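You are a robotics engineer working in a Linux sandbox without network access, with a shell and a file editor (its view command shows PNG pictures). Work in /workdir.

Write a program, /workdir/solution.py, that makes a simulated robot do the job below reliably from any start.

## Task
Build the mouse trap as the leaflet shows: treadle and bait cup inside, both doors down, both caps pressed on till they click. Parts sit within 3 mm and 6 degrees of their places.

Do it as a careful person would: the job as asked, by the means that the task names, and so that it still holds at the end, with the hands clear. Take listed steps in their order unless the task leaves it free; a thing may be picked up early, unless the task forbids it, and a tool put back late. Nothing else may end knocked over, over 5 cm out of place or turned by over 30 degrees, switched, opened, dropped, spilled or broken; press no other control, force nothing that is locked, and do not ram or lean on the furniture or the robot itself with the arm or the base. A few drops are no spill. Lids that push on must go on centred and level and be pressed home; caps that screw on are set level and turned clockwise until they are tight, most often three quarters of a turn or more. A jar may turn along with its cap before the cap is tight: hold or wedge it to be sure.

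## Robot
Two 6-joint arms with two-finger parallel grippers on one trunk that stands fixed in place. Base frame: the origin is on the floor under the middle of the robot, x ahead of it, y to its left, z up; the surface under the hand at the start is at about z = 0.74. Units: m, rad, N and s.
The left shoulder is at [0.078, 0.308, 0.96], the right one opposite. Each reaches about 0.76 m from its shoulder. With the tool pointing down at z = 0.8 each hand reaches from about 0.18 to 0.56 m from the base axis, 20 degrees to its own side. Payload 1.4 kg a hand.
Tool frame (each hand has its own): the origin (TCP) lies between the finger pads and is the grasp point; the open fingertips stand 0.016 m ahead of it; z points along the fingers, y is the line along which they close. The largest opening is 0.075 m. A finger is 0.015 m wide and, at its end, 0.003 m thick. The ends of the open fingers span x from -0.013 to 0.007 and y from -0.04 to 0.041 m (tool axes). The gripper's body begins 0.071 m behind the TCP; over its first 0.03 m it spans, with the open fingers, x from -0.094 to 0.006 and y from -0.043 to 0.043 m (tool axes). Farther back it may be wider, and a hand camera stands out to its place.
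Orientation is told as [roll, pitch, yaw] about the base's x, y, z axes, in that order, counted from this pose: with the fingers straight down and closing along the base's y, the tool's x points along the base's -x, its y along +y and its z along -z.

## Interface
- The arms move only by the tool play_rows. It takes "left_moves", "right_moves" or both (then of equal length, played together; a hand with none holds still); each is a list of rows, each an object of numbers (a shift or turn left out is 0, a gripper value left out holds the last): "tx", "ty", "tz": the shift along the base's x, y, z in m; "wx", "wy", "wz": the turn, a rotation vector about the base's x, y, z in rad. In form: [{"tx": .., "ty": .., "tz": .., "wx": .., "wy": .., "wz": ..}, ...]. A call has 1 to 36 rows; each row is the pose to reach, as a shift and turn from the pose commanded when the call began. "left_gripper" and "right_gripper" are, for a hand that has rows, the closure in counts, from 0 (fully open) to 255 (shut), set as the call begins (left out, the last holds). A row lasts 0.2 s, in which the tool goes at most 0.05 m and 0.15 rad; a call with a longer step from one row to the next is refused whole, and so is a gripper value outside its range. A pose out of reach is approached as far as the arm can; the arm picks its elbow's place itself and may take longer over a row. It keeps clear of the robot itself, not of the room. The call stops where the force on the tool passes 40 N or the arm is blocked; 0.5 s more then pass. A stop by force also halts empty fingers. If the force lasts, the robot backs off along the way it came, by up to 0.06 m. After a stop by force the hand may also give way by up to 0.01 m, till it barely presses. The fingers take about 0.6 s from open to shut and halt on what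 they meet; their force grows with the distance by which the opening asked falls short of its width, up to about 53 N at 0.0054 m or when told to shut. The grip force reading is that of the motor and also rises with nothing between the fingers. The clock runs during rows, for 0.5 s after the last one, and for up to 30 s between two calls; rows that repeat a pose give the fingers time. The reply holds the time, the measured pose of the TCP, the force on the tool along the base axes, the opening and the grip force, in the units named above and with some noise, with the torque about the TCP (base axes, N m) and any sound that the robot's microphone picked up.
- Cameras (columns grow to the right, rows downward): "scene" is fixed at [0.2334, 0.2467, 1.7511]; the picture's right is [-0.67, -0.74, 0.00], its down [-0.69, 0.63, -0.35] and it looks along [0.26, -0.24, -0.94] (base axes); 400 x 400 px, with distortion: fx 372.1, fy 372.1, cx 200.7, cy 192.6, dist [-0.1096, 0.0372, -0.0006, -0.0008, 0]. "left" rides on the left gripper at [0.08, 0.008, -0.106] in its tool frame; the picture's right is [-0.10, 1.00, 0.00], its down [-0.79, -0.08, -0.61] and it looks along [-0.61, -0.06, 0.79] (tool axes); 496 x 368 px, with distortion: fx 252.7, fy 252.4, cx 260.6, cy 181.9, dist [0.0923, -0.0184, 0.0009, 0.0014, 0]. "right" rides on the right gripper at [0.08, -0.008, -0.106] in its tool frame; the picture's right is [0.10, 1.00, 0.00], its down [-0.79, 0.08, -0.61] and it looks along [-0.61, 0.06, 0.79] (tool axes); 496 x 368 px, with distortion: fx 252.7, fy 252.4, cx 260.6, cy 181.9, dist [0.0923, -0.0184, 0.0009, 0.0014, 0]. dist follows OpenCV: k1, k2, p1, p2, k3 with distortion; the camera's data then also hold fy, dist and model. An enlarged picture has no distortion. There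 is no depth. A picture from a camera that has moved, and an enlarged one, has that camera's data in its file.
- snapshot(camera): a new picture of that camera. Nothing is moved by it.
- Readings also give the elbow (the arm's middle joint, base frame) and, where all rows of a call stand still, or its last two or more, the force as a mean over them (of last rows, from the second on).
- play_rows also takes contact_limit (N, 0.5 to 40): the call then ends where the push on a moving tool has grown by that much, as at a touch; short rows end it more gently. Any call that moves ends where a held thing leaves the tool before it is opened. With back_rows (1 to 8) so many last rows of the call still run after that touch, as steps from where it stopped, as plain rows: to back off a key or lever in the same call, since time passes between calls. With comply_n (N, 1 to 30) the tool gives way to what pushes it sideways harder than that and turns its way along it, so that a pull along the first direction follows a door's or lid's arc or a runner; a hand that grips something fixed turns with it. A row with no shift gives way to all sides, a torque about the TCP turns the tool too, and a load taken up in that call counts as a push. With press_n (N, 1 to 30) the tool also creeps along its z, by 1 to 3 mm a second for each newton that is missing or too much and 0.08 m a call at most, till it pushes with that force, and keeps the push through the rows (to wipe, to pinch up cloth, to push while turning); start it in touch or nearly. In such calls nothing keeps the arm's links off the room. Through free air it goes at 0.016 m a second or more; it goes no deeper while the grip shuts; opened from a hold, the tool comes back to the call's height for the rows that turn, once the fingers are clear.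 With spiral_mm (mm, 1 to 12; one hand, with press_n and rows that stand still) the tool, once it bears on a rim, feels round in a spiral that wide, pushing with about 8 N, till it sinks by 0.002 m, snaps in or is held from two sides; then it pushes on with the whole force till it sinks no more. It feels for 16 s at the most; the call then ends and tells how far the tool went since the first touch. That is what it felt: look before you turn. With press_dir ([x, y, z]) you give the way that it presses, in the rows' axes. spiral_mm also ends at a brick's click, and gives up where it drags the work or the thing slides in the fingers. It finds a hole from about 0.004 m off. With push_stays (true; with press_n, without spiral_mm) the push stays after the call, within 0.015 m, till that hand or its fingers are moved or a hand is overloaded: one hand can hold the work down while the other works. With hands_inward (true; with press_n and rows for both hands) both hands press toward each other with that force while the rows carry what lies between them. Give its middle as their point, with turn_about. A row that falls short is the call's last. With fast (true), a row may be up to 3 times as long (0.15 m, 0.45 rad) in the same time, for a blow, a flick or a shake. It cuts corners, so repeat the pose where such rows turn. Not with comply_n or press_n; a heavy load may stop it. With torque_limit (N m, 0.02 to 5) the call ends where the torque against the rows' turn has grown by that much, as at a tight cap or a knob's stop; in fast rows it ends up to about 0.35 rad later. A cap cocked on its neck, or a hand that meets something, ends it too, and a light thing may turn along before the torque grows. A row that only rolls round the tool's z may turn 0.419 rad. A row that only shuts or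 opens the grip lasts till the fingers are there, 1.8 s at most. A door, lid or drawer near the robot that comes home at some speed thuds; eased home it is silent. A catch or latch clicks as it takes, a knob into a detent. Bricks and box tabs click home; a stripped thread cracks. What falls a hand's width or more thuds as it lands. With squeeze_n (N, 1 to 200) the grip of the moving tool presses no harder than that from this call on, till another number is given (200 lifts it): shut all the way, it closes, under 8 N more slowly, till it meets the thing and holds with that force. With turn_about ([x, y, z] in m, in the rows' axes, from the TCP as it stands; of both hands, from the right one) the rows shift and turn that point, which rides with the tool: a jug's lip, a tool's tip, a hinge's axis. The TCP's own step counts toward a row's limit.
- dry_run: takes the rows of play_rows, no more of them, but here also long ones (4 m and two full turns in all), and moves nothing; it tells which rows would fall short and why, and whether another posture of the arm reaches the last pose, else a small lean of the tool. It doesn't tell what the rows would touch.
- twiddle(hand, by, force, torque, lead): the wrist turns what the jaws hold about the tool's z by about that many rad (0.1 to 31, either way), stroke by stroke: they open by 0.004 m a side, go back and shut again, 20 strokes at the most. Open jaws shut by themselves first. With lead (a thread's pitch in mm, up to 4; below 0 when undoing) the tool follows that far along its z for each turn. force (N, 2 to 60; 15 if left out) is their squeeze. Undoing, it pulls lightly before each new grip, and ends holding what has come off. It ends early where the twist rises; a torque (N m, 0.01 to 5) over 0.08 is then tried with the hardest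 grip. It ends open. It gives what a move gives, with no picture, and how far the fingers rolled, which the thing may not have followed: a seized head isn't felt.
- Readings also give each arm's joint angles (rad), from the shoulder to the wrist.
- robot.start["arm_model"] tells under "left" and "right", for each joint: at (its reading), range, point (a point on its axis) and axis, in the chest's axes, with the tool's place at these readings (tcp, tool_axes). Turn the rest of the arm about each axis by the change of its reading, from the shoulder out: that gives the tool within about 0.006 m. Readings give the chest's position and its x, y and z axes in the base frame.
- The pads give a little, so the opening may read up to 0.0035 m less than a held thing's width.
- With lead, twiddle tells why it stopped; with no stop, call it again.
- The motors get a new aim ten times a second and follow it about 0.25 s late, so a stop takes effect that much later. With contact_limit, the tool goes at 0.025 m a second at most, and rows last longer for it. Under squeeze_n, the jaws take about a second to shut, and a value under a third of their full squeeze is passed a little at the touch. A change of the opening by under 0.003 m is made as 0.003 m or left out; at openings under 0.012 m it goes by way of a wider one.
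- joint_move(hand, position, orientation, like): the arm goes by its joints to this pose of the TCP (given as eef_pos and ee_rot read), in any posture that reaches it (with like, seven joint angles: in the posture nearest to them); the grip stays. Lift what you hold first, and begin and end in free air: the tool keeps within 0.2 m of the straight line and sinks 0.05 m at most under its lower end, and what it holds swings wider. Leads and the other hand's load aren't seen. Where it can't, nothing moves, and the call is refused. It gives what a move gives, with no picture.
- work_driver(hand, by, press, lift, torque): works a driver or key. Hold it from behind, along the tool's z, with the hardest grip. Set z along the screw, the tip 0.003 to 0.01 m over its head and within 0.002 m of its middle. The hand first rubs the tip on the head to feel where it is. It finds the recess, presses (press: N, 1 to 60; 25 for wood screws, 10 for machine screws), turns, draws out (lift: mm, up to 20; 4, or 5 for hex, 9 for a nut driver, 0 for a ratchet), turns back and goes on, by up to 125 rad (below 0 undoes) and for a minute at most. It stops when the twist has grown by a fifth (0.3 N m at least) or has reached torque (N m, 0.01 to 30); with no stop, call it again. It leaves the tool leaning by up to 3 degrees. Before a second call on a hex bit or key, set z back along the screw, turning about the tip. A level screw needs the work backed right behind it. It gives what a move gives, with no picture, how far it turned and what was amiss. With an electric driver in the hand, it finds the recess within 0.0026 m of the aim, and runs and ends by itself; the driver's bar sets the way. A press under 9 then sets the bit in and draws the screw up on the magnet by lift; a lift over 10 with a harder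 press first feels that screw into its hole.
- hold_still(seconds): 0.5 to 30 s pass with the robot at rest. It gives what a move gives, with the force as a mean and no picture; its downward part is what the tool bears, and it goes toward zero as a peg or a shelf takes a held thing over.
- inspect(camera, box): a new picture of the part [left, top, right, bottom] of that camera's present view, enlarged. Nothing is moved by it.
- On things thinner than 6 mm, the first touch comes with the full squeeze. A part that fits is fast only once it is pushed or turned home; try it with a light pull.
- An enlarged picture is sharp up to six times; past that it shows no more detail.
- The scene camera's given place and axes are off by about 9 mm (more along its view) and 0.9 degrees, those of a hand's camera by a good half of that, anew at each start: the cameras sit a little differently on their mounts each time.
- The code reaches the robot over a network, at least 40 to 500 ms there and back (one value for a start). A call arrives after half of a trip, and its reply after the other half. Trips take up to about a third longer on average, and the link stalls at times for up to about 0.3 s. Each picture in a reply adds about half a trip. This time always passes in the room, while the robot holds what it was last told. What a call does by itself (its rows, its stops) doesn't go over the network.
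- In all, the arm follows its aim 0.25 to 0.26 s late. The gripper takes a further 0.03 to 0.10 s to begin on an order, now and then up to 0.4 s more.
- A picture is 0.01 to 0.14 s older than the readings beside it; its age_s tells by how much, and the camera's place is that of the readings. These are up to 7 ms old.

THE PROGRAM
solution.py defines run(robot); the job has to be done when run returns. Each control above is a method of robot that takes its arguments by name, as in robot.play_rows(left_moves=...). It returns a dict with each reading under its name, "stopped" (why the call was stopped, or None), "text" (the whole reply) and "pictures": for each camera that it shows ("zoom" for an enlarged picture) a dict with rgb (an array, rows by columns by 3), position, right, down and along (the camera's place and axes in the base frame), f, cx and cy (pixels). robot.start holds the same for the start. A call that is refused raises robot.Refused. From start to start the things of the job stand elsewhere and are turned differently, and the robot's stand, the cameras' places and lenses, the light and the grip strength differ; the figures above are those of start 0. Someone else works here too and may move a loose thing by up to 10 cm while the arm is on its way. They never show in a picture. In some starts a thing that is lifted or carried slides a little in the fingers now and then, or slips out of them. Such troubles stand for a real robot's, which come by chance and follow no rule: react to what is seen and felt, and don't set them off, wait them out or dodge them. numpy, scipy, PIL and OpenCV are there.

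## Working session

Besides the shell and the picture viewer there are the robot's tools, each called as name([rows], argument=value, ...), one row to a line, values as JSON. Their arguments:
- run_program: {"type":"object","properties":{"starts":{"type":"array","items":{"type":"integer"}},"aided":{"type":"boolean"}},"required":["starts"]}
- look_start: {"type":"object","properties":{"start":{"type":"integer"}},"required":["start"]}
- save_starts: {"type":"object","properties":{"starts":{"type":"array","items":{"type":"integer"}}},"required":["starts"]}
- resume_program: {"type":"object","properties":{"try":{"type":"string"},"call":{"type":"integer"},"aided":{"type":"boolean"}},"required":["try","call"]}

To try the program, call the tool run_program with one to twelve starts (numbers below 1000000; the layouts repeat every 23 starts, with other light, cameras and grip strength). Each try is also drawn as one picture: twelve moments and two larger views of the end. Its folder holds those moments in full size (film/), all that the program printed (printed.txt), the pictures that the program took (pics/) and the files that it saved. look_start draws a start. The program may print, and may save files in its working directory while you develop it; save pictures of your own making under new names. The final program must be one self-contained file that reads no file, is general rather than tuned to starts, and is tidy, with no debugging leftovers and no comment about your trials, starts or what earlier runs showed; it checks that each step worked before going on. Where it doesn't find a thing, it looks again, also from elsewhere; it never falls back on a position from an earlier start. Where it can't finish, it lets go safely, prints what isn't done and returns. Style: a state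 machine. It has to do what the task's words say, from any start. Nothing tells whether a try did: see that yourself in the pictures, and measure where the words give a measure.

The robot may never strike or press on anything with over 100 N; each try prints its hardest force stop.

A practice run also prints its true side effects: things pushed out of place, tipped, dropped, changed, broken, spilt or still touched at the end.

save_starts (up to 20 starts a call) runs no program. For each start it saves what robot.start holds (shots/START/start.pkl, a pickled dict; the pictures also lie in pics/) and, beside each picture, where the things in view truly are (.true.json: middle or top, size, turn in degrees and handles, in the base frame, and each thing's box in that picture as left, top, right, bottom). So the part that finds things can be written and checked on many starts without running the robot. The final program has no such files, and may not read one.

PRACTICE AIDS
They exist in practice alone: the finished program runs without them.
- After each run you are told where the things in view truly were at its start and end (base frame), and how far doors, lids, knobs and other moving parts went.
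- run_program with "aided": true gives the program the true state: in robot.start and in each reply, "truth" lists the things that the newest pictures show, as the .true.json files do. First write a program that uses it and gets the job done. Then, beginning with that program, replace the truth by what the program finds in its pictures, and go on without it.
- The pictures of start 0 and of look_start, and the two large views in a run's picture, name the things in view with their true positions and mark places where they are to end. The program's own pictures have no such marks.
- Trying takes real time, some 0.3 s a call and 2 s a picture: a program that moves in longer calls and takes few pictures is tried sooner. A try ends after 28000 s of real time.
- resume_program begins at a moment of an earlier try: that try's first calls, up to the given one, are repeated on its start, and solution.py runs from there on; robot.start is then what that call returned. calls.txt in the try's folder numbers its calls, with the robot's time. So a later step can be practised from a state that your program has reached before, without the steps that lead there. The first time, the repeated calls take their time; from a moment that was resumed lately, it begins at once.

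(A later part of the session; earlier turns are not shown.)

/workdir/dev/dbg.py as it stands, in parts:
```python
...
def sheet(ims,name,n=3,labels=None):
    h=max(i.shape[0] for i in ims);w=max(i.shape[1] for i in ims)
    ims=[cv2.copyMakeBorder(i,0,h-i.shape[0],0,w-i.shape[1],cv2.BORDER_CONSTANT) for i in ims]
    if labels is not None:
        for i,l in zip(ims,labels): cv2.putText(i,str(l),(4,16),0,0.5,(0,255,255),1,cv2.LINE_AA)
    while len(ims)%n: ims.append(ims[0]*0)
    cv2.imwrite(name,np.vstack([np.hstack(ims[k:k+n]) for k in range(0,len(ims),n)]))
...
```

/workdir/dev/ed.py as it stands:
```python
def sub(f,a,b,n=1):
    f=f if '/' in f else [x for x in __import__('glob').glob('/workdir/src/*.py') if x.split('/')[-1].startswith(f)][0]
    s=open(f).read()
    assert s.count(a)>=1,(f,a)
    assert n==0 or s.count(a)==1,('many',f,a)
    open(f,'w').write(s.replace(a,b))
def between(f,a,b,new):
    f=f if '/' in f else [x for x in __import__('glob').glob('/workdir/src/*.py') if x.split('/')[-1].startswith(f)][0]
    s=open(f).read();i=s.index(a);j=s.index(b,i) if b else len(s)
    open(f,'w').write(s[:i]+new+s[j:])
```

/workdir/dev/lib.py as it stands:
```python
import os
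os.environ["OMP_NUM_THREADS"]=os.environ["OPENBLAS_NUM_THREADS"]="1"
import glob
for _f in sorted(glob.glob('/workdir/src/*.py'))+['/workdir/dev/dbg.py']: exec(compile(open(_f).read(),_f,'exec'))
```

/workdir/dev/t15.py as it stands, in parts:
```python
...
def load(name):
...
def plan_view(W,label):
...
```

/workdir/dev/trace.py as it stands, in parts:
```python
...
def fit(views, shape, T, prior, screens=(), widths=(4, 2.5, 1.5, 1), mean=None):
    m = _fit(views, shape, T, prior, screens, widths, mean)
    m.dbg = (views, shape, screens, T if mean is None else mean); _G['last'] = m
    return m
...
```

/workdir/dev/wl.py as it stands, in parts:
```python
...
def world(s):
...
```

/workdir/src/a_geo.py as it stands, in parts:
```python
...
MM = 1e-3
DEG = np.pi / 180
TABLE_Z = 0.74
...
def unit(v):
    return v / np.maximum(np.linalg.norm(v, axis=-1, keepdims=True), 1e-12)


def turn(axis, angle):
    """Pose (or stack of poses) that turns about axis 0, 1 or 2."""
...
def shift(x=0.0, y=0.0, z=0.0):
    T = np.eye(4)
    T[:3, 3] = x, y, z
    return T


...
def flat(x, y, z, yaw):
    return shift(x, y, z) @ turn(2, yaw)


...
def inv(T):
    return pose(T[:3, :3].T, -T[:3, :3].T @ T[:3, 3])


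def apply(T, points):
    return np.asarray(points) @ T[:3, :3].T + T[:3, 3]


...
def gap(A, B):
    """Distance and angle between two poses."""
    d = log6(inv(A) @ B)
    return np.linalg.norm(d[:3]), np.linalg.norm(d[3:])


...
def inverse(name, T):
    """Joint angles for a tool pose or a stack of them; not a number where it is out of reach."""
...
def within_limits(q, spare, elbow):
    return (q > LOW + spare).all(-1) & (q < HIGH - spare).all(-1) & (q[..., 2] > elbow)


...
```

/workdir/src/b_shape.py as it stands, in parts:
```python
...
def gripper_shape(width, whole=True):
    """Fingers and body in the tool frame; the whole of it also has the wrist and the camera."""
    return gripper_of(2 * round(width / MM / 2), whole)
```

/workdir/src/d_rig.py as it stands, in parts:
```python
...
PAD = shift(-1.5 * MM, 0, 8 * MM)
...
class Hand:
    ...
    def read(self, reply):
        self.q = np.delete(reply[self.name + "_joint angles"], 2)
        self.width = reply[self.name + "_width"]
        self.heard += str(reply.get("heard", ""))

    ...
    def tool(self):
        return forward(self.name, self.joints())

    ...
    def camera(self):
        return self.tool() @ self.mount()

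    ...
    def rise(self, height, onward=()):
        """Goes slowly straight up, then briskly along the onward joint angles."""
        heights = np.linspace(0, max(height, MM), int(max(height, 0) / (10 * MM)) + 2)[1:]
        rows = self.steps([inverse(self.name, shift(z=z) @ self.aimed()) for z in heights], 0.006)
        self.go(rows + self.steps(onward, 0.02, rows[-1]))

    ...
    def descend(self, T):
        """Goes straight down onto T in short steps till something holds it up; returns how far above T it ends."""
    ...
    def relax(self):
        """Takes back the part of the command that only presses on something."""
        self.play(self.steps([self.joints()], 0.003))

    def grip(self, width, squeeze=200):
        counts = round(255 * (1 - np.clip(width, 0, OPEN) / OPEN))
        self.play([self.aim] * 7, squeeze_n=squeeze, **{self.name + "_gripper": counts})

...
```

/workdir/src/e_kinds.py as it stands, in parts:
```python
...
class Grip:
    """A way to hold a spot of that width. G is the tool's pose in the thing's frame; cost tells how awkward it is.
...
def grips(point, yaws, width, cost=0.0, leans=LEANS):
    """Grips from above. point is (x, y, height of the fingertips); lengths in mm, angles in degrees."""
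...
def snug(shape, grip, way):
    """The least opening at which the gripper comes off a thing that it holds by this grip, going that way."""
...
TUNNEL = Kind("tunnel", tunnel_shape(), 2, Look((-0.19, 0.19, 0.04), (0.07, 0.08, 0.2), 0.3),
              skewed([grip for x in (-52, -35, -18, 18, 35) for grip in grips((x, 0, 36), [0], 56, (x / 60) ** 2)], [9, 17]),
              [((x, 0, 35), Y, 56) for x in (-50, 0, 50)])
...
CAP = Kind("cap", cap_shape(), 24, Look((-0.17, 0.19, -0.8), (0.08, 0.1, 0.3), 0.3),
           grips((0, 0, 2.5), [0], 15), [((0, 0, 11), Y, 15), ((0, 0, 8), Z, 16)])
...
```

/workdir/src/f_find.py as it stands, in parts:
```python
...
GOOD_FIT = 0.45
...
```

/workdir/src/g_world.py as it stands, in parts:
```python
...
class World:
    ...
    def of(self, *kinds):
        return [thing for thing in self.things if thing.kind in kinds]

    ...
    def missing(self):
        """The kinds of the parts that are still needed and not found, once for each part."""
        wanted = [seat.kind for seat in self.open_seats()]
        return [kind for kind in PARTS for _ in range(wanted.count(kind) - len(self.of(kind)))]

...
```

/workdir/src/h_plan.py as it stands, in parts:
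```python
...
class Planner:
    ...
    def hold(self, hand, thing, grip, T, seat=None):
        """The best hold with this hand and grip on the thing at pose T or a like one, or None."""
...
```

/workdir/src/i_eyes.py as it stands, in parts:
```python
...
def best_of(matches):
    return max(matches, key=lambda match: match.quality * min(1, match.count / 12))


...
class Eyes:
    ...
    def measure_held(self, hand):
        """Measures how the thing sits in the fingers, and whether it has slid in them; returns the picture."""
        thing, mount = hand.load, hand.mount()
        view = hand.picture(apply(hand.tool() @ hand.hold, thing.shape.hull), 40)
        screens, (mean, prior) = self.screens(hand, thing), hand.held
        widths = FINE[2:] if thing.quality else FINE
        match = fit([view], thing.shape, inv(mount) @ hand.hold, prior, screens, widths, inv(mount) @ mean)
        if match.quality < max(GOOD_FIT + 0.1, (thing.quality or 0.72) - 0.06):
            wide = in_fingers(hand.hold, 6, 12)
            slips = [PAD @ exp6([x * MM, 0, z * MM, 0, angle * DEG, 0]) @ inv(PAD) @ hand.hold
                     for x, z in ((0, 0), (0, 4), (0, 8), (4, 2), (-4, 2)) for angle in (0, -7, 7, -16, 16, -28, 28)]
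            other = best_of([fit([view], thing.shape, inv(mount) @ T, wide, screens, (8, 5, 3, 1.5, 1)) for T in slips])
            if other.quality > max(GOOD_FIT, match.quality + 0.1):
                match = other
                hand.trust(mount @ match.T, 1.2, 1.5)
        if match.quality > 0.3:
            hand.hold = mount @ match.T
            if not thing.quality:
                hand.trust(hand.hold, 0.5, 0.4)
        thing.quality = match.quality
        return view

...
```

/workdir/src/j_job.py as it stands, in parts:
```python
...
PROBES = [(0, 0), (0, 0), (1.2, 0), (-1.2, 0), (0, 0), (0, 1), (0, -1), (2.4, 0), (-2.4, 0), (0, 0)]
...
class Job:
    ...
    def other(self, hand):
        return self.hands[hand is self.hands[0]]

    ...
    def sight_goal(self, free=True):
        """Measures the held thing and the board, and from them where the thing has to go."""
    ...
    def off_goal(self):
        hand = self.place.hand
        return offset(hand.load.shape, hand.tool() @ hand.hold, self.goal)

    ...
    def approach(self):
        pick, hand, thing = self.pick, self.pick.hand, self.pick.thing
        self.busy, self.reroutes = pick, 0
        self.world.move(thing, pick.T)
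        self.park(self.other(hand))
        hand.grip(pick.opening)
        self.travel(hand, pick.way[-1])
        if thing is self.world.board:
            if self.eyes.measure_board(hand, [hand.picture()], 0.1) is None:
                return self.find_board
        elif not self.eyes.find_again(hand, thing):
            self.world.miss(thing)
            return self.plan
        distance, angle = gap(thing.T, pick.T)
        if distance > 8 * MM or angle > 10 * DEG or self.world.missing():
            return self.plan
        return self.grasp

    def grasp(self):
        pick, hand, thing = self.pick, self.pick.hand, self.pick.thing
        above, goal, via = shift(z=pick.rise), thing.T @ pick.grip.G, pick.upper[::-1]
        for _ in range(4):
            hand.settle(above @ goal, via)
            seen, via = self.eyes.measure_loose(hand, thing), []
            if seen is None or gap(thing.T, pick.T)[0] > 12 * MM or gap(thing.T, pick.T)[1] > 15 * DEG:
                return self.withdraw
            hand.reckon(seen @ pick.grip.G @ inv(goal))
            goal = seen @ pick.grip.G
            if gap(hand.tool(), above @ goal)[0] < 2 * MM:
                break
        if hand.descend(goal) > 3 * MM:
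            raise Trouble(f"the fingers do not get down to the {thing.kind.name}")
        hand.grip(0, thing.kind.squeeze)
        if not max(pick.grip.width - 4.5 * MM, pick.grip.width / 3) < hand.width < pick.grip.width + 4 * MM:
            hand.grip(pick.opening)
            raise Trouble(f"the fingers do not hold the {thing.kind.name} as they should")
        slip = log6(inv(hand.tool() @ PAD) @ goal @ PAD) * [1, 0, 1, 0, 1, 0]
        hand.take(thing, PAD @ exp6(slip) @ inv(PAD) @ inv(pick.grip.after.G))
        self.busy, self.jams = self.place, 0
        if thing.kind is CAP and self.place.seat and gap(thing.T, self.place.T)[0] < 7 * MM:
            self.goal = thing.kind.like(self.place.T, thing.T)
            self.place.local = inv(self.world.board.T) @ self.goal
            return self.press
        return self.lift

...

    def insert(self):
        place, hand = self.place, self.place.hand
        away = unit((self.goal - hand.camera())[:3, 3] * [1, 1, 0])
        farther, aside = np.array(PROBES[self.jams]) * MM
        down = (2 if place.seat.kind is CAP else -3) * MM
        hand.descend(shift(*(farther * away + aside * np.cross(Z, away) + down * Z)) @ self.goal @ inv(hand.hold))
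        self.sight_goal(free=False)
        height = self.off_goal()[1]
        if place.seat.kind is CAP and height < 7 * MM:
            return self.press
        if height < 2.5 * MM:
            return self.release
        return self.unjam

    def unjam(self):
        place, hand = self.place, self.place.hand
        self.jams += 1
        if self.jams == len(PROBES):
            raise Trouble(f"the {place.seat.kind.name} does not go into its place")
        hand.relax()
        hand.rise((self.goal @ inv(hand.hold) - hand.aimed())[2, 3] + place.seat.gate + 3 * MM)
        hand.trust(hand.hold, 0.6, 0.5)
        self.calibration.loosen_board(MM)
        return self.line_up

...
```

View /workdir/dev/o.png

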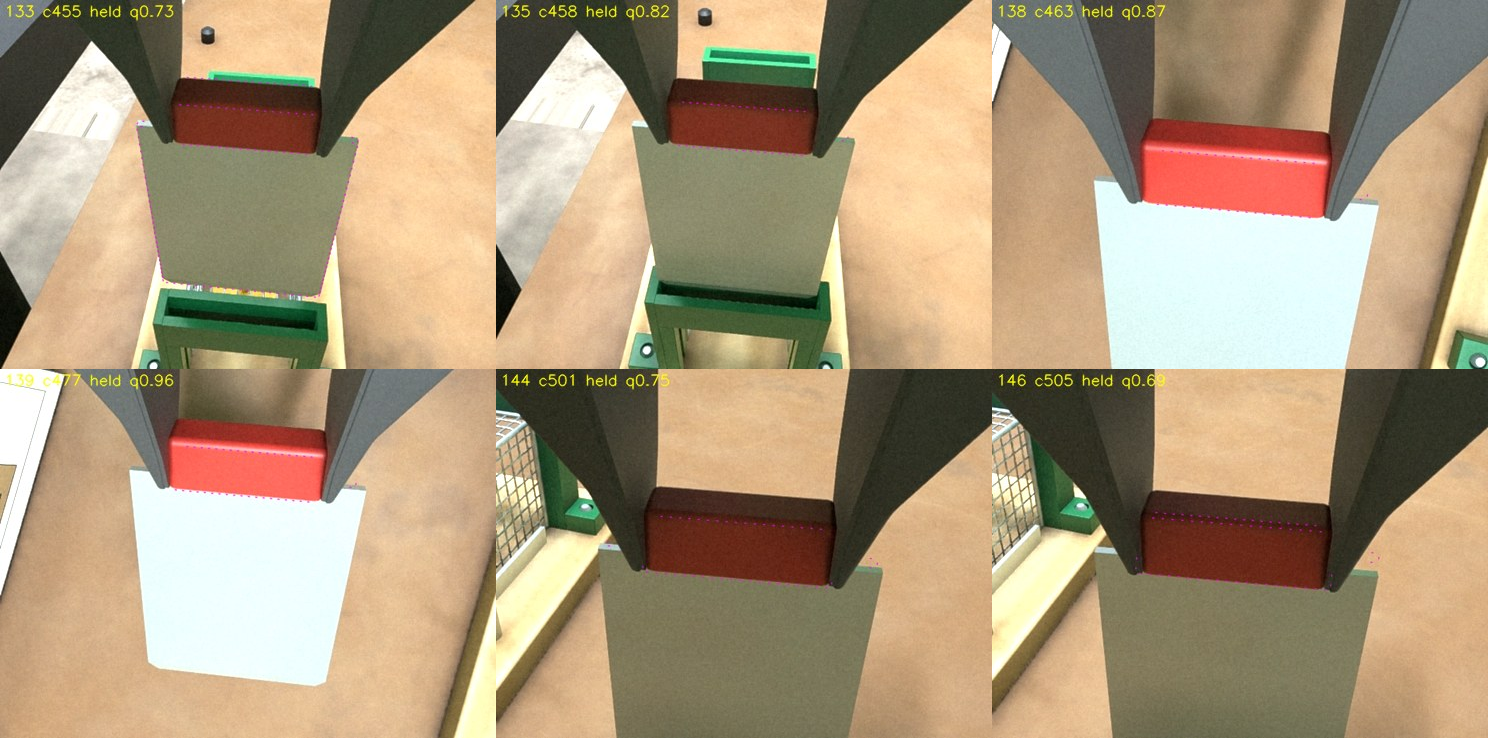

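```bash
cd /workdir/dev; cat > p.py <<'E'
from ed import *
sub('i_','''            other = best_of([fit([view], thing.shape, inv(mount) @ T, wide, screens, (8, 5, 3, 1.5, 1)) for T in slips])
            if other.quality > max(GOOD_FIT, match.quality + 0.1):
''','''            other = max((fit([view], thing.shape, inv(mount) @ T, wide, screens, (8, 5, 3, 1.5, 1)) for T in slips),
                        key=lambda other: other.quality ** 2 * other.count)
            if other.quality > max(GOOD_FIT, match.quality + 0.1, match.quality * match.count / (other.count or 1)):
''')
sub('j_','''        if distance > 8 * MM or angle > 10 * DEG or self.world.missing():
            return self.plan
        return self.grasp
''','''        if distance > 0.025 or angle > 15 * DEG or self.world.missing():
            return self.plan
        if distance > 5 * MM or angle > 6 * DEG:
            again = self.planner.hold(hand, thing, pick.grip, thing.T)
            if not again or again.blockers or gap(again.T, pick.T)[1] > 20 * DEG:
                return self.withdraw
            self.pick = self.busy = again
        return self.grasp
''')
sub('j_','pick.grip.width / 3) < hand.width < pick.grip.width + 4 * MM:','pick.grip.width / 3) < hand.width < pick.grip.after.width + 4 * MM:')
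between('j_','    def insert(self):','    def unjam(self):','''    def insert(self):
        """Lowers the part into its seat. Where it catches on something low down, it is nudged towards the seat's middle."""
        place, hand = self.place, self.place.hand
        away = unit((self.goal - hand.camera())[:3, 3] * [1, 1, 0])
        farther, aside = np.array(PROBES[self.jams]) * MM
        lead, down = farther * away + aside * np.cross(Z, away), (2 if place.seat.kind is CAP else -3) * MM
        for _ in range(3):
            hand.descend(shift(*(lead + down * Z)) @ self.goal @ inv(hand.hold))
            self.sight_goal(free=False)
            side, height = self.off_goal()
            if place.seat.kind is CAP and height < 7 * MM:
                return self.press
            if height < 2.5 * MM:
                return self.release
            if height > place.seat.gate - 0.02 or side > 6 * MM:
                break
            lead = (self.goal - hand.tool() @ hand.hold)[:3, 3] * [0.5, 0.5, 0]
            hand.relax()
            hand.rise(4 * MM)
        return self.unjam

''')
E
python p.py; cat ../src/a_geo.py | sed -n 95,175p; cat t12.py t15.py; ls ../shots | tr '\n' ' '
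```

```text
# ---------------------------------------------------------------- arm kinematics

SIDE = {"left": 1.0, "right": -1.0}
DOWN = turn(1, np.pi)
LOW = np.array([-2.583, -1.536, 0.035, -1.536, 0.035, -2.059])
HIGH = np.array([3.019, 2.059, 3.054, 1.536, 3.107, 2.059])
UPPER_ARM, FOREARM, WRIST, TOOL = 0.264, (-0.06, 0, 0.245), 0.074, (0.044, 0, 0.1663)


def arm_base(name):
    return np.array([0.06, 0.3 * SIDE[name], 0.96])


def links(name, q):
    """Frames of the shoulder, elbow, both wrist joints and the tool."""
    s = SIDE[name]
    shoulder = shift(*arm_base(name)) @ turn(2, -s * q[..., 0]) @ shift(0.02) @ turn(1, q[..., 1])
    elbow = shoulder @ shift(z=UPPER_ARM) @ turn(1, q[..., 2])
    pitch = elbow @ shift(*FOREARM) @ turn(1, q[..., 3])
    swing = pitch @ shift(z=WRIST) @ turn(0, s * (np.pi / 2 - q[..., 4]))
    return shoulder, elbow, pitch, swing, swing @ turn(2, -s * q[..., 5]) @ shift(*TOOL)


def forward(name, q):
    return links(name, q)[-1]


def inverse(name, T):
    """Joint angles for a tool pose or a stack of them; not a number where it is out of reach."""
    s, R = SIDE[name], T[..., :3, :3]
    w = T[..., :3, 3] - R @ TOOL - arm_base(name)
    heading = np.arctan2(w[..., 1], w[..., 0])
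    R = turn(2, -heading)[..., :3, :3] @ R
    swing = np.arcsin(np.clip(-R[..., 1, 2], -1, 1))
    pitch = np.arctan2(R[..., 0, 2], R[..., 2, 2]) % (2 * np.pi)
    R = (turn(0, -swing) @ turn(1, -pitch))[..., :3, :3] @ R
    out, up = np.hypot(w[..., 0], w[..., 1]) - 0.02 - WRIST * np.sin(pitch), w[..., 2] - WRIST * np.cos(pitch)
    fore = np.linalg.norm(FOREARM)
    c = (out ** 2 + up ** 2 - UPPER_ARM ** 2 - fore ** 2) / (2 * UPPER_ARM * fore)
    bend = np.where(np.abs(c) <= 1, np.arccos(np.clip(c, -1, 1)), np.nan)
    shoulder = np.arctan2(out, up) - np.arctan2(fore * np.sin(bend), UPPER_ARM + fore * c)
    elbow = bend + np.arctan2(-FOREARM[0], FOREARM[2])
    return np.stack([-s * heading, shoulder, elbow, pitch - shoulder - elbow, np.pi / 2 - s * swing,
                     -s * np.arctan2(R[..., 1, 0], R[..., 0, 0])], -1)


def within_limits(q, spare, elbow):
    return (q > LOW + spare).all(-1) & (q < HIGH - spare).all(-1) & (q[..., 2] > elbow)


def gravity_load(name, q):
    """Torque of the arm's weight on each joint, in N m."""
    frames = links(name, q)[:4]
    centres = [apply(T, c) for T, c in zip(frames, [(0, 0, 0.13), (-0.05, 0, 0.12), (0, 0, 0.05), (0, 0, 0.06)])]
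    axes = [T[:3, 1] for T in frames[:3]] + [-SIDE[name] * frames[3][:3, 0]]
    load = np.zeros(6)
    for j, (T, axis) in enumerate(zip(frames, axes)):
        arm = sum(weight * (c - T[:3, 3]) for weight, c in zip((14.4, 9.6, 7.8, 7.4)[j:], centres[j:]))
        load[j + 1] = arm[0] * axis[1] - arm[1] * axis[0]
    return load


def tool_pose(p, yaw=0.0, lean=0.0):
    """The tool at p, its camera behind it as seen along yaw, its fingers leaning ahead by lean."""
    return flat(*p, yaw) @ turn(1, -lean) @ DOWN


# Balls that cover the arm: frame (as in links), centre and radius.
BALLS = ([(0, (0, 0, z), 0.046) for z in (0, 0.07, 0.14, 0.2, 0.264)]
         + [(1, (-0.06, 0, z), 0.046) for z in (0.01, 0.07, 0.13, 0.19, 0.245)]
         + [(3, (0, 0, 0), 0.046), (3, (-0.065, 0, 0), 0.044)]
         + [(4, (-0.044, 0, -0.115), 0.04), (4, (-0.065, 0, -0.07), 0.055), (4, (-0.02, 0, -0.07), 0.055),
            (4, (-0.01, 0, -0.02), 0.048), (4, (0.085, 0, -0.117), 0.03)])
RADII, ARM_BALLS = np.array([radius for _, _, radius in BALLS]), 12


def balls(name, q):
    frames = links(name, q)
    return np.stack([frames[k][..., :3, :3] @ centre + frames[k][..., :3, 3] for k, centre, _ in BALLS], -2)
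# offline planner with drops: t12.py KIND N layouts...
exec(open('/workdir/dev/wl.py').read())
kindname,N=sys.argv[1],int(sys.argv[2]);S=[int(a) for a in sys.argv[3:]] or range(23)
def stable(kind):
    hull=ConvexHull(kind.shape.hull);com=kind.shape.skin.mean(0);out=[]
    eq=np.unique(hull.equations.round(3),axis=0)
    for e in eq:
        foot=com-(e[:3]@com+e[3])*e[:3]
        if (hull.equations[:,:3]@foot+hull.equations[:,3]).max()<3e-4:
            P=kind.shape.hull[np.abs(kind.shape.hull@e[:3]+e[3])<6e-4];P=P-P.mean(0);sv=np.linalg.svd(P)[1] if len(P)>2 else [0,0]
            if sv[1]/np.sqrt(len(P))>0.0019: out.append(-e[:3])
    return out
def rest_pose(kind,xy,rng,W,up=None):
    ups=[u for u in stable(kind) if u[2]<0.9] if kind is not DOOR else [DOOR_LYING[2,:3]]
    if kind is TUNNEL: ups=[Z]
    if kind is GUIDE: ups=[X]
    up=ups[rng.integers(len(ups))] if up is None else up
    R=turn(2,rng.uniform(0,7))@pose(Rotation.align_vectors([Z],[up])[0].as_matrix())
    for r in np.arange(0,0.2,0.004):
        for a in rng.uniform(0,7,6):
            T=laid(kind.shape,shift(xy[0]+r*np.cos(a),xy[1]+r*np.sin(a))@R@shift(*-kind.shape.middle))
            if all(apart(kind.shape,T,o.shape,o.T,0.5*MM) for o in W.things) and min(v.min() for v in W.table.inside(apply(T,kind.shape.hull)))>0.005 and apart(kind.shape,T,TRAP.shape,W.board.T,0.5*MM): return T
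def topple(kind,T):
    if kind is DOOR: return T
    if T[2,2]>0.8: return kind.levelled(T)
    ups=stable(kind);up=max(ups,key=lambda u:u@T[2,:3])
    if kind.round and abs(T[2,2])<0.5: up=unit(T[2,:3]*[1,1,0])
    return laid(kind.shape,T@pose(Rotation.align_vectors([T[2,:3]],[up])[0].as_matrix()))
def step(W,hands,P,cal,drop=None):
    for x in hands: x.q=REST.copy();x.load=None
    mv=P.next_move()
    if not mv: return None
    a,b=mv;th=a.thing;h=a.hand;o=[x for x in hands if x is not h][0];o.q=W.parking(o.name)
    rt='';h.width=a.opening
    if W.route(h,h.joints(),a.way[-1],o) is None: rt+='!a'
    h.q=a.way[-5]-cal.error(h.name,a.way[-5]);h.load=th;h.hold=inv(a.grip.after.G);h.width=a.grip.width
    way=W.route(h,a.way[-1],b.way[-1],o);low=None
    if way is None: rt+='!b'
    else:
        low=forward(h.name,W.lowered(h,[*a.upper,*way,*([] if b.seat else b.way[:-6:-1])]))@h.hold
        if not np.isfinite(low).all(): rt+='!nan'
        if W.table.inside(low[:,:3,3])[0].min()<0.01: rt+='!edge'
        if kindname=='none': rt+='h%.0f'%(np.median([lowest(th.shape,T) for T in low])*1000-740)
    out=' %s:%s%.0f%s%s'%(th.kind.name[:3],h.name[0].upper(),np.arccos(-a.grip.G[2,2])/DEG,'(%.1f,%.1f)'%(a.cost,b.cost) if max(a.cost,b.cost)>2.5 else '',rt)
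    th.stand=None
    if drop is not None and th.kind.name==kindname and low is not None:
        W.forget(th);T=rest_pose(th.kind,apply(low[drop.integers(len(low))],th.shape.middle),drop,W);W.add(th.kind,T)
        return out+' DROP[%.2f %.2f up%s]'%(*T[:2,3],T[2,:3].round(0).astype(int))
    if b.swung: out+='~%.0f'%(np.arccos(-b.swung.grip.G[2,2])/DEG);b=b.onward
    if b.seat: W.forget(th); W.build_in(b.seat,b.local)
    else:
        out+='>'
        if th is W.board: th.T=b.T;P.board_moves+=1
        else: th.T=topple(th.kind,b.T)
    return out
def clone(W,hands):
    V=copy(W);V.things=[copy(t) for t in W.things];V.built=dict(W.built)
    m={id(a):b for a,b in zip(W.things,V.things)}
    for t in V.things: t.stand=t.stand and m[id(t.stand)]
    V.board,V.frame=m[id(W.board)],m[id(W.frame)];return V,Planner(V,hands)
def cached(s):
    f=f'/workdir/dev/sv/{s}.{kindname}.state'
    W,hands,P,cal=world(s)
    if os.path.exists(f):
        things,built=pickle.load(open(f,'rb'));W.things=[W.frame];KK={**K,'door rack':RACK}
        for n,T in things:
            if n!='door rack':
                th=W.add(KK[n],T)
                if n=='board': W.board=th
        for k,T in built: W.build_in(LEAFLET_STEPS[k],T)
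        return W,hands,P,cal
    while W.open_seats()[0].kind.name!=kindname:
        if not step(W,hands,P,cal): return None
    pickle.dump(([(t.kind.name,t.T) for t in W.things[1:] if t.kind is not RACK or True],[(LEAFLET_STEPS.index(st),T) for st,T in W.built.items()]),open(f,'wb'))
    return W,hands,P,cal
if __name__=='__main__':
  for s in S:
    t0=time.time()
    if kindname=='none':
        W,hands,P,cal=world(s);out='';n=0
        while W.open_seats() and n<25:
            r=step(W,hands,P,cal);n+=1
            if not r: out+=' STUCK';break
            out+=r
        print(s,'%.0fs'%(time.time()-t0),out,flush=True);continue
    c=cached(s)
    if not c: print(s,'no start');continue
    W0,hands,P0,cal=c
    for k in range(N):
        t0=time.time();W,P=clone(W0,hands);rng=np.random.default_rng(s*100+k);out='';n=0;dropped=False
        which=k%2 if kindname in('door','guide','cap') else 0;nb=len(W.built)
        while W.open_seats() and W.open_seats()[0].kind.name==kindname:
            r=step(W,hands,P,cal,rng if not dropped and len(W.built)-nb==which else None);n+=1
            if not r or n>9:
                out+=' STUCK';pickle.dump(([(t.kind.name,t.T) for t in W.things[1:]],[(LEAFLET_STEPS.index(st),T) for st,T in W.built.items()]),open(f'/workdir/dev/sv/stuck_{kindname}_{s}_{k}.pkl','wb'));break
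            dropped|='DROP' in r;out+=r
        print(s,k,'%.0fs'%(time.time()-t0),out,flush=True)
import sys;names=sys.argv[1:];sys.argv=[sys.argv[0],'door','0']
src=open('/workdir/dev/t12.py').read().replace("if __name__=='__main__':","if 0:");exec(src)
from collections import Counter
def load(name):
    s=int(name.split('_')[1]);W,hands,P,cal=world(s);things,built=pickle.load(open(f'/workdir/dev/sv/stuck_{name}.pkl','rb'));W.things=[W.frame];KK={**K,'door rack':RACK}
    for n,T in things:
        th=Thing(KK[n],T);W.things.append(th)
        if n=='board': W.board=th
    for th in W.of(DOOR):
        th.stand=next((r for r in W.of(RACK) if gap(r.T,th.T)[0]<1e-3),None)
    for k,T in built: W.build_in(LEAFLET_STEPS[k],T)
    return W,hands,P,cal
def plan_view(W,label):
    im=np.full((420,500,3),255,np.uint8);px=lambda P:np.int32(np.c_[250-P[:,1]*420,400-P[:,0]*420])
    c=np.array([(W.table.low[0],W.table.low[1]),(W.table.high[0],W.table.low[1]),(W.table.high[0],W.table.high[1]),(W.table.low[0],W.table.high[1])])@W.table.T[:2,:2].T
    cv2.polylines(im,[px(c)],True,(0,0,0))
    for t in W.things:
        for k,cs in enumerate(t.shape.corners):
            col={'door':(0,0,255) if k else (90,90,90),'door rack':(0,150,200),'leaflet':(200,200,200),'board':(150,200,230) if k==0 else (60,120,60)}.get(t.kind.name,(200,80,0))
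            cv2.fillConvexPoly(im,cv2.convexHull(px(apply(t.T,cs))),col)
    cv2.putText(im,label,(4,14),0,0.5,(0,0,0));return im
if __name__=='__main__':
  ims=[]
  for name in names:
    W,hands,P,cal=load(name);ims.append(plan_view(W,name));kind=W.open_seats()[0].kind
    for th in W.of(kind):
        picks=P.picks(th);why=Counter()
        for h in hands:
            for g in (pinched(kind,th.T) if th.fallen() else kind.grips):
                if not np.isfinite(P.strains(h,kind,th.T,g)[0]): why['reach']+=1;continue
                op=np.clip(g.width+10*MM,0,OPEN);q=inverse(h.name,th.T@g.G)
                why[','.join(t.kind.name[-5:] for t in W.in_way(h.name,q,[(gripper_shape(op),np.eye(4))],[th],-MM)) or 'free']+=1
        print(name,th.T[:2,3].round(2),len(picks),[(p.hand.name[0],round(np.arccos(-p.grip.G[2,2])/DEG),round(p.grip.width/MM),len(p.blockers)) for p in picks][:6],dict(why))
  sheet(ims,'/workdir/dev/o.png',4)
0 1 10 11 12 13 14 15 16 17 18 19 2 20 21 22 3 4 5 6 7 8 9 
```

look_start(start=18)

```text
time: 0.0
left_eef_pos: [0.3151, 0.3469, 0.9817]
left_ee_rot: [0.005, 0.0, 0.002]
left_ft_force: [-0.5, 0.6, -0.2]
left_wrist_torque: [-0.03, 0.01, 0.02]
left_width: 0.0749
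left_finger_force: 0.1
left_joint angles: [-0.154, 0.115, 0.0, 1.696, 1.328, 1.576, -0.15]
left_elbow: [0.1101, 0.308, 1.2222]
right_eef_pos: [0.3106, -0.4558, 0.9835]
right_ee_rot: [0.002, -0.002, -0.004]
right_ft_force: [0.0, -0.3, -0.4]
right_wrist_torque: [0.02, 0.03, 0.03]
right_width: 0.0749
right_finger_force: 0.0
right_joint angles: [-0.489, 0.234, 0.0, 1.55, 1.356, 1.569, -0.485]
right_elbow: [0.132, -0.3381, 1.2171]
chest position: [0.0, -0.0001, 0.9602]
chest axes: [[1.0, 0.0, 0.0], [0.0, 1.0, 0.0], [0.0, 0.0, 1.0]]
pictures: runs/027_start18/pics/000_scene.png, runs/027_start18/pics/000_right.png, runs/027_start18/pics/000_left.png
```

View /workdir/runs/027_start18/pics/000_scene.png

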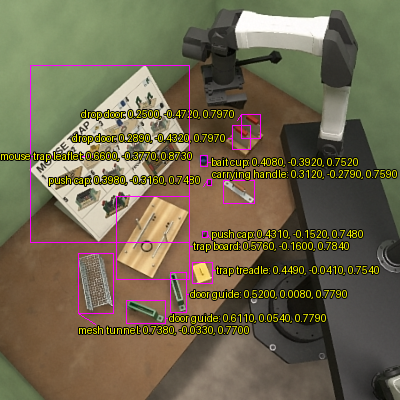

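```bash
cd /workdir; cat dev/wl.py; cat shots/18/pics/*scene*.true.json | python -c "
import json,sys
for t in json.load(sys.stdin): print(t)" | cut -c1-220; sed -n 1,94p src/a_geo.py
```

```text
exec(open('/workdir/dev/lib.py').read())
K={k.name:k for k in PARTS+(BOARD,LEAFLET)}
class R: pass
def world(s):
    d=pickle.load(open(f'/workdir/dev/sv/{s}.pkl','rb'));r=R();r.start=d['start'];cal=Calibration(np.eye(4));hands=[Hand(r,n,cal) for n in SIDE]
    for h in hands: h.q=REST.copy()
    W=World();f=f'/workdir/dev/sv/{s}.room'
    if not os.path.exists(f):
        w=View(d['whole']);tb=Table();tb.take_in(w,w.T);v=stitched(d['whole'],d['tiles']);si=Sight(v,v.T,tb);L=si.search(LEAFLET);si.cover(LEAFLET.shape,L);B=si.search(BOARD)
        tB=truepose([t for t in d['things'] if 'board' in t['name']][0]);T=inv(v.T)@B
        m=fit([v],BOARD.shape,T,belief(15,1),widths=(4,3,2,1.2,1));cam=tB@inv(m.T);tb=Table();tb.take_in(w,cam)
        pickle.dump((tb.cells,Sight(v,cam,tb).search(LEAFLET)),open(f,'wb'))
    cells,L=pickle.load(open(f,'rb'));W.table.include(cells);W.add(LEAFLET,L)
    for t in d['things']:
        k=K.get(t['name'].split()[-1])
        if k and k is not LEAFLET:
            th=W.add(k,truepose(t))
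            if k is BOARD: W.board=th
    return W,hands,Planner(W,hands),cal
time_s
things
"""Builds the mouse trap of the leaflet with two arms.

Every thing has a small solid model. The scene camera finds the things, the hand cameras measure them by
laying the models' edges on the pictures, and views of the board calibrate both arms as the work goes on.
A state machine plans each step, carries it out under the hand's camera and checks it before the next.
"""
from contextlib import suppress
from copy import copy
from functools import lru_cache
from itertools import islice, product

import cv2
import numpy as np
from scipy.spatial import ConvexHull
from scipy.spatial.transform import Rotation

MM = 1e-3
DEG = np.pi / 180
TABLE_Z = 0.74


# ---------------------------------------------------------------- poses

def unit(v):
    return v / np.maximum(np.linalg.norm(v, axis=-1, keepdims=True), 1e-12)


def turn(axis, angle):
    """Pose (or stack of poses) that turns about axis 0, 1 or 2."""
    c, s = np.cos(angle), np.sin(angle)
    i, j = (axis + 1) % 3, (axis + 2) % 3
    T = np.zeros(np.shape(angle) + (4, 4))
    T[..., axis, axis] = T[..., 3, 3] = 1
    T[..., i, i], T[..., i, j], T[..., j, i], T[..., j, j] = c, -s, s, c
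    return T


def shift(x=0.0, y=0.0, z=0.0):
    T = np.eye(4)
    T[:3, 3] = x, y, z
    return T


def pose(R, p=(0, 0, 0)):
    T = shift(*p)
    T[:3, :3] = R
    return T


def flat(x, y, z, yaw):
    return shift(x, y, z) @ turn(2, yaw)


def yaw_of(T):
    return np.arctan2(T[1, 0] - T[0, 1], T[0, 0] + T[1, 1])


def inv(T):
    return pose(T[:3, :3].T, -T[:3, :3].T @ T[:3, 3])


def apply(T, points):
    return np.asarray(points) @ T[:3, :3].T + T[:3, 3]


def exp6(d):
    return pose(Rotation.from_rotvec(d[3:]).as_matrix(), d[:3])


def log6(T):
    return np.r_[T[:3, 3], Rotation.from_matrix(T[:3, :3]).as_rotvec()]


def gap(A, B):
    """Distance and angle between two poses."""
    d = log6(inv(A) @ B)
    return np.linalg.norm(d[:3]), np.linalg.norm(d[3:])


def blend(A, B, share):
    return A @ exp6(share * log6(inv(A) @ B))


def carried(T):
    """Matrix that takes a small motion told in frame T into T's parent frame."""
    R, A = T[:3, :3], np.zeros((6, 6))
    A[:3, :3] = A[3:, 3:] = R
    A[:3, 3:] = np.cross(T[:3, 3], R.T).T
    return A


def belief(mm, degrees):
    """Information matrix of a pose from its uncertainty along and about its own axes."""
    return np.diag(1 / np.r_[np.ones(3) * mm * MM, np.ones(3) * degrees * DEG] ** 2)
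```

```bash
cd /workdir/dev; cat > t17.py <<'E'
import sys;sys.argv=['x']
exec(open('/workdir/dev/t15.py').read().replace("if __name__=='__main__':\n  ims","if 0:\n  ims"))
W,hands,P,cal=world(18);th=W.of(TUNNEL)[0]
sheet([plan_view(W,'18')],'/workdir/dev/o.png',1)
def cand(point,width,lean,twist,tilt):
    g=grips(point,[0],width,0,[lean])[0];frame=flat(*(g.G@PAD)[:3,3],0)
    return frame@turn(2,twist*DEG)@turn(0,tilt*DEG)@inv(frame)@g.G
for name,point,width in (('wall+',(-59,26.7,22),2.7),('wall-',(-59,-26.7,22),2.7),('both',(-60,0,36),56)):
  for h in hands:
    for lean in (46,54,62,70):
      row=[]
      for twist in (0,15,25,32,40,50):
        best=(-1,)
        for k,R in enumerate(TUNNEL.turns):
          for sg in (-1,1):
            for tilt in (0,-12,12):
              G=cand(point,width,lean,sg*twist,tilt);q=inverse(h.name,th.T@R@G)
              if np.isfinite(q).all() and within_limits(q,0.1,0.3) and q[2]>best[0]: best=(q[2],sg,tilt,snug(TUNNEL.shape,Grip(G,width*MM),(0,0,1)),snug(TUNNEL.shape,Grip(G,width*MM),tuple(-G[:3,2])))
        row.append('%d: '%twist+('-' if best[0]<0 else '%.2f %+d %d up%.0f back%.0f'%(best[0],best[1],best[2],best[3]/MM,best[4]/MM)))
      if any(not r.endswith('-') for r in row): print(name,h.name,lean,' | '.join(row))
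E
python t17.py
```

```text
wall+ left 70 0: - | 15: - | 25: - | 32: - | 40: 0.54 +1 12 upinf backinf | 50: 0.61 +1 12 upinf backinf
wall+ right 54 0: - | 15: - | 25: - | 32: - | 40: - | 50: 0.65 -1 -12 up42 back42
wall+ right 62 0: - | 15: - | 25: - | 32: - | 40: 0.64 -1 -12 up48 back42 | 50: 0.89 -1 -12 up42 back36
wall+ right 70 0: - | 15: - | 25: - | 32: 0.36 -1 -12 up66 back39 | 40: 0.80 -1 -12 up48 back36 | 50: 1.01 -1 -12 up42 back33
wall- left 54 0: - | 15: - | 25: 0.61 +1 12 upinf backinf | 32: 0.71 +1 12 up63 back60 | 40: 0.75 +1 12 up51 back48 | 50: 0.73 +1 12 up42 back42
wall- left 62 0: - | 15: 0.67 +1 12 upinf backinf | 25: 0.88 +1 12 upinf back66 | 32: 0.96 +1 12 up66 back48 | 40: 1.00 +1 12 up48 back42 | 50: 1.00 +1 12 up42 back36
wall- left 70 0: - | 15: 0.82 +1 12 upinf backinf | 25: 1.01 +1 12 upinf back48 | 32: 1.09 +1 12 up66 back39 | 40: 1.14 +1 12 up48 back36 | 50: 1.15 +1 12 up42 back33
both left 62 0: - | 15: - | 25: 0.48 +1 12 up71 back71 | 32: 0.65 +1 12 upinf backinf | 40: 0.74 +1 12 upinf backinf | 50: 0.75 +1 12 upinf backinf
both left 70 0: - | 15: - | 25: 0.74 +1 12 up71 back71 | 32: 0.86 +1 12 upinf backinf | 40: 0.93 +1 12 upinf backinf | 50: 0.96 +1 12 upinf backinf
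both right 62 0: - | 15: - | 25: - | 32: - | 40: - | 50: 0.36 -1 -12 upinf backinf
both right 70 0: - | 15: - | 25: - | 32: - | 40: - | 50: 0.69 -1 -12 upinf backinf
```

View /workdir/dev/o.png

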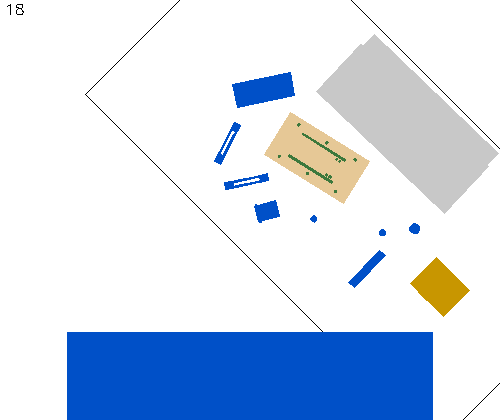

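```bash
cd /workdir/dev; cat > t17.py <<'E'
import sys;sys.argv=['x']
exec(open('/workdir/dev/t15.py').read().replace("if __name__=='__main__':\n  ims","if 0:\n  ims"))
W,hands,P,cal=world(18);th=W.of(TUNNEL)[0];h=hands[0]
def cand(point,width,lean,twist,tilt):
    g=grips(point,[0],width,0,[lean])[0];frame=flat(*(g.G@PAD)[:3,3],0)
    return frame@turn(2,twist*DEG)@turn(0,tilt*DEG)@inv(frame)@g.G, g.G
for x in (-62,):
 for lean,z in ((54,18),(56,23),(58,28),(60,33)):
  for tilt in (0,10,20):
      row=[]
      for twist in (30,38,46):
          G,G0=cand((x,-26.7,z),2,lean,twist,tilt)
          qs=[inverse(h.name,th.T@R@G) for R in TUNNEL.turns];k=int(not np.isfinite(qs[0]).all());q=qs[k]
          if not np.isfinite(q).all(): row.append('-');continue
          T=th.T@TUNNEL.turns[k]@G;q2=inverse(h.name,shift(z=0.025)@T)
          row.append('%d: e%.2f/%.2f cam%.0f up%.0f back%.0f'%(twist,q[2],q2[2],(apply(T,gripper_shape(0.05).corners[-1])[:,2].min()-TABLE_Z)/MM,snug(TUNNEL.shape,Grip(G,2*MM),(0,0,1))/MM,snug(TUNNEL.shape,Grip(G0,2*MM),tuple(-G0[:3,2]))/MM))
      print(x,lean,z,tilt,' | '.join(row))
E
python t17.py
```

```text
-62 54 18 0 - | 38: e0.56/0.56 cam17 up38 backinf | 46: e0.68/0.67 cam17 up29 backinf
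-62 54 18 10 30: e0.67/0.67 cam13 up53 backinf | 38: e0.74/0.74 cam13 up44 backinf | 46: e0.76/0.76 cam13 up35 backinf
-62 54 18 20 30: e0.86/0.86 cam10 up62 backinf | 38: e0.86/0.87 cam10 up50 backinf | 46: e0.82/0.83 cam10 up44 backinf
-62 56 23 0 30: e0.48/0.47 cam16 up50 backinf | 38: e0.68/0.68 cam16 up38 backinf | 46: e0.78/0.77 cam16 up32 backinf
-62 56 23 10 30: e0.75/0.75 cam13 up56 backinf | 38: e0.82/0.82 cam13 up44 backinf | 46: e0.84/0.84 cam13 up35 backinf
-62 56 23 20 30: e0.92/0.92 cam10 up62 backinf | 38: e0.93/0.93 cam10 up50 backinf | 46: e0.89/0.90 cam10 up41 backinf
-62 58 28 0 30: e0.62/0.61 cam15 up50 backinf | 38: e0.78/0.77 cam15 up44 backinf | 46: e0.86/0.86 cam15 up35 backinf
-62 58 28 10 30: e0.83/0.83 cam12 up62 backinf | 38: e0.89/0.89 cam12 up47 backinf | 46: e0.91/0.91 cam12 up35 backinf
-62 58 28 20 30: e0.97/0.97 cam9 up62 backinf | 38: e0.98/0.99 cam9 up50 backinf | 46: e0.96/0.96 cam9 up41 backinf
-62 60 33 0 30: e0.71/0.71 cam14 up62 backinf | 38: e0.85/0.85 cam14 up47 backinf | 46: e0.92/0.92 cam14 up35 backinf
-62 60 33 10 30: e0.89/0.89 cam11 up59 backinf | 38: e0.95/0.95 cam11 up44 backinf | 46: e0.97/0.98 cam11 up35 backinf
-62 60 33 20 30: e1.01/1.02 cam9 up59 backinf | 38: e1.03/1.04 cam9 up50 backinf | 46: e1.01/1.02 cam9 up38 backinf
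```

```bash
cd /workdir/dev; ls sv | grep stuck; python t15.py door_3_0 door_3_1 door_4_1 door_4_3 door_5_1 door_0_1 door_2_2 door_1_0 | cut -c1-260
```

```text
stuck_door_0_1.pkl
stuck_door_1_0.pkl
stuck_door_2_2.pkl
stuck_door_3_0.pkl
stuck_door_3_1.pkl
stuck_door_4_1.pkl
stuck_door_4_3.pkl
stuck_door_5_1.pkl
door_3_0 [ 0.64 -0.17] 0 [] {'reach': 84, ' rack, rack': 4, ' rack': 4}
door_3_1 [ 0.42 -0.29] 0 [] {'reach': 54, ' rack': 11, 'board, rack': 2, ' rack, rack': 22, ' rack, rack,cap': 3}
door_4_1 [ 0.58 -0.29] 0 [] {'reach': 81, 'board': 10, ' rack': 1}
door_4_3 [ 0.5  -0.16] 0 [] {'reach': 84, 'board': 8}
door_5_1 [0.49 0.  ] 0 [] {'reach': 64, 'board': 27, 'board,cap': 1}
door_0_1 [ 0.47 -0.07] 1 [('r', 111, 39, 0)] {'reach': 81, 'board': 4, 'board,cap': 6, 'free': 1}
door_2_2 [ 0.62 -0.32] 0 [] {'reach': 82, ' rack': 10}
door_1_0 [ 0.65 -0.15] 6 [('r', 63, 39, 0), ('r', 51, 39, 0), ('r', 44, 39, 0), ('r', 51, 62, 0), ('r', 63, 62, 0), ('r', 44, 62, 0)] {'reach': 84, 'free': 6, 'board': 2}
```

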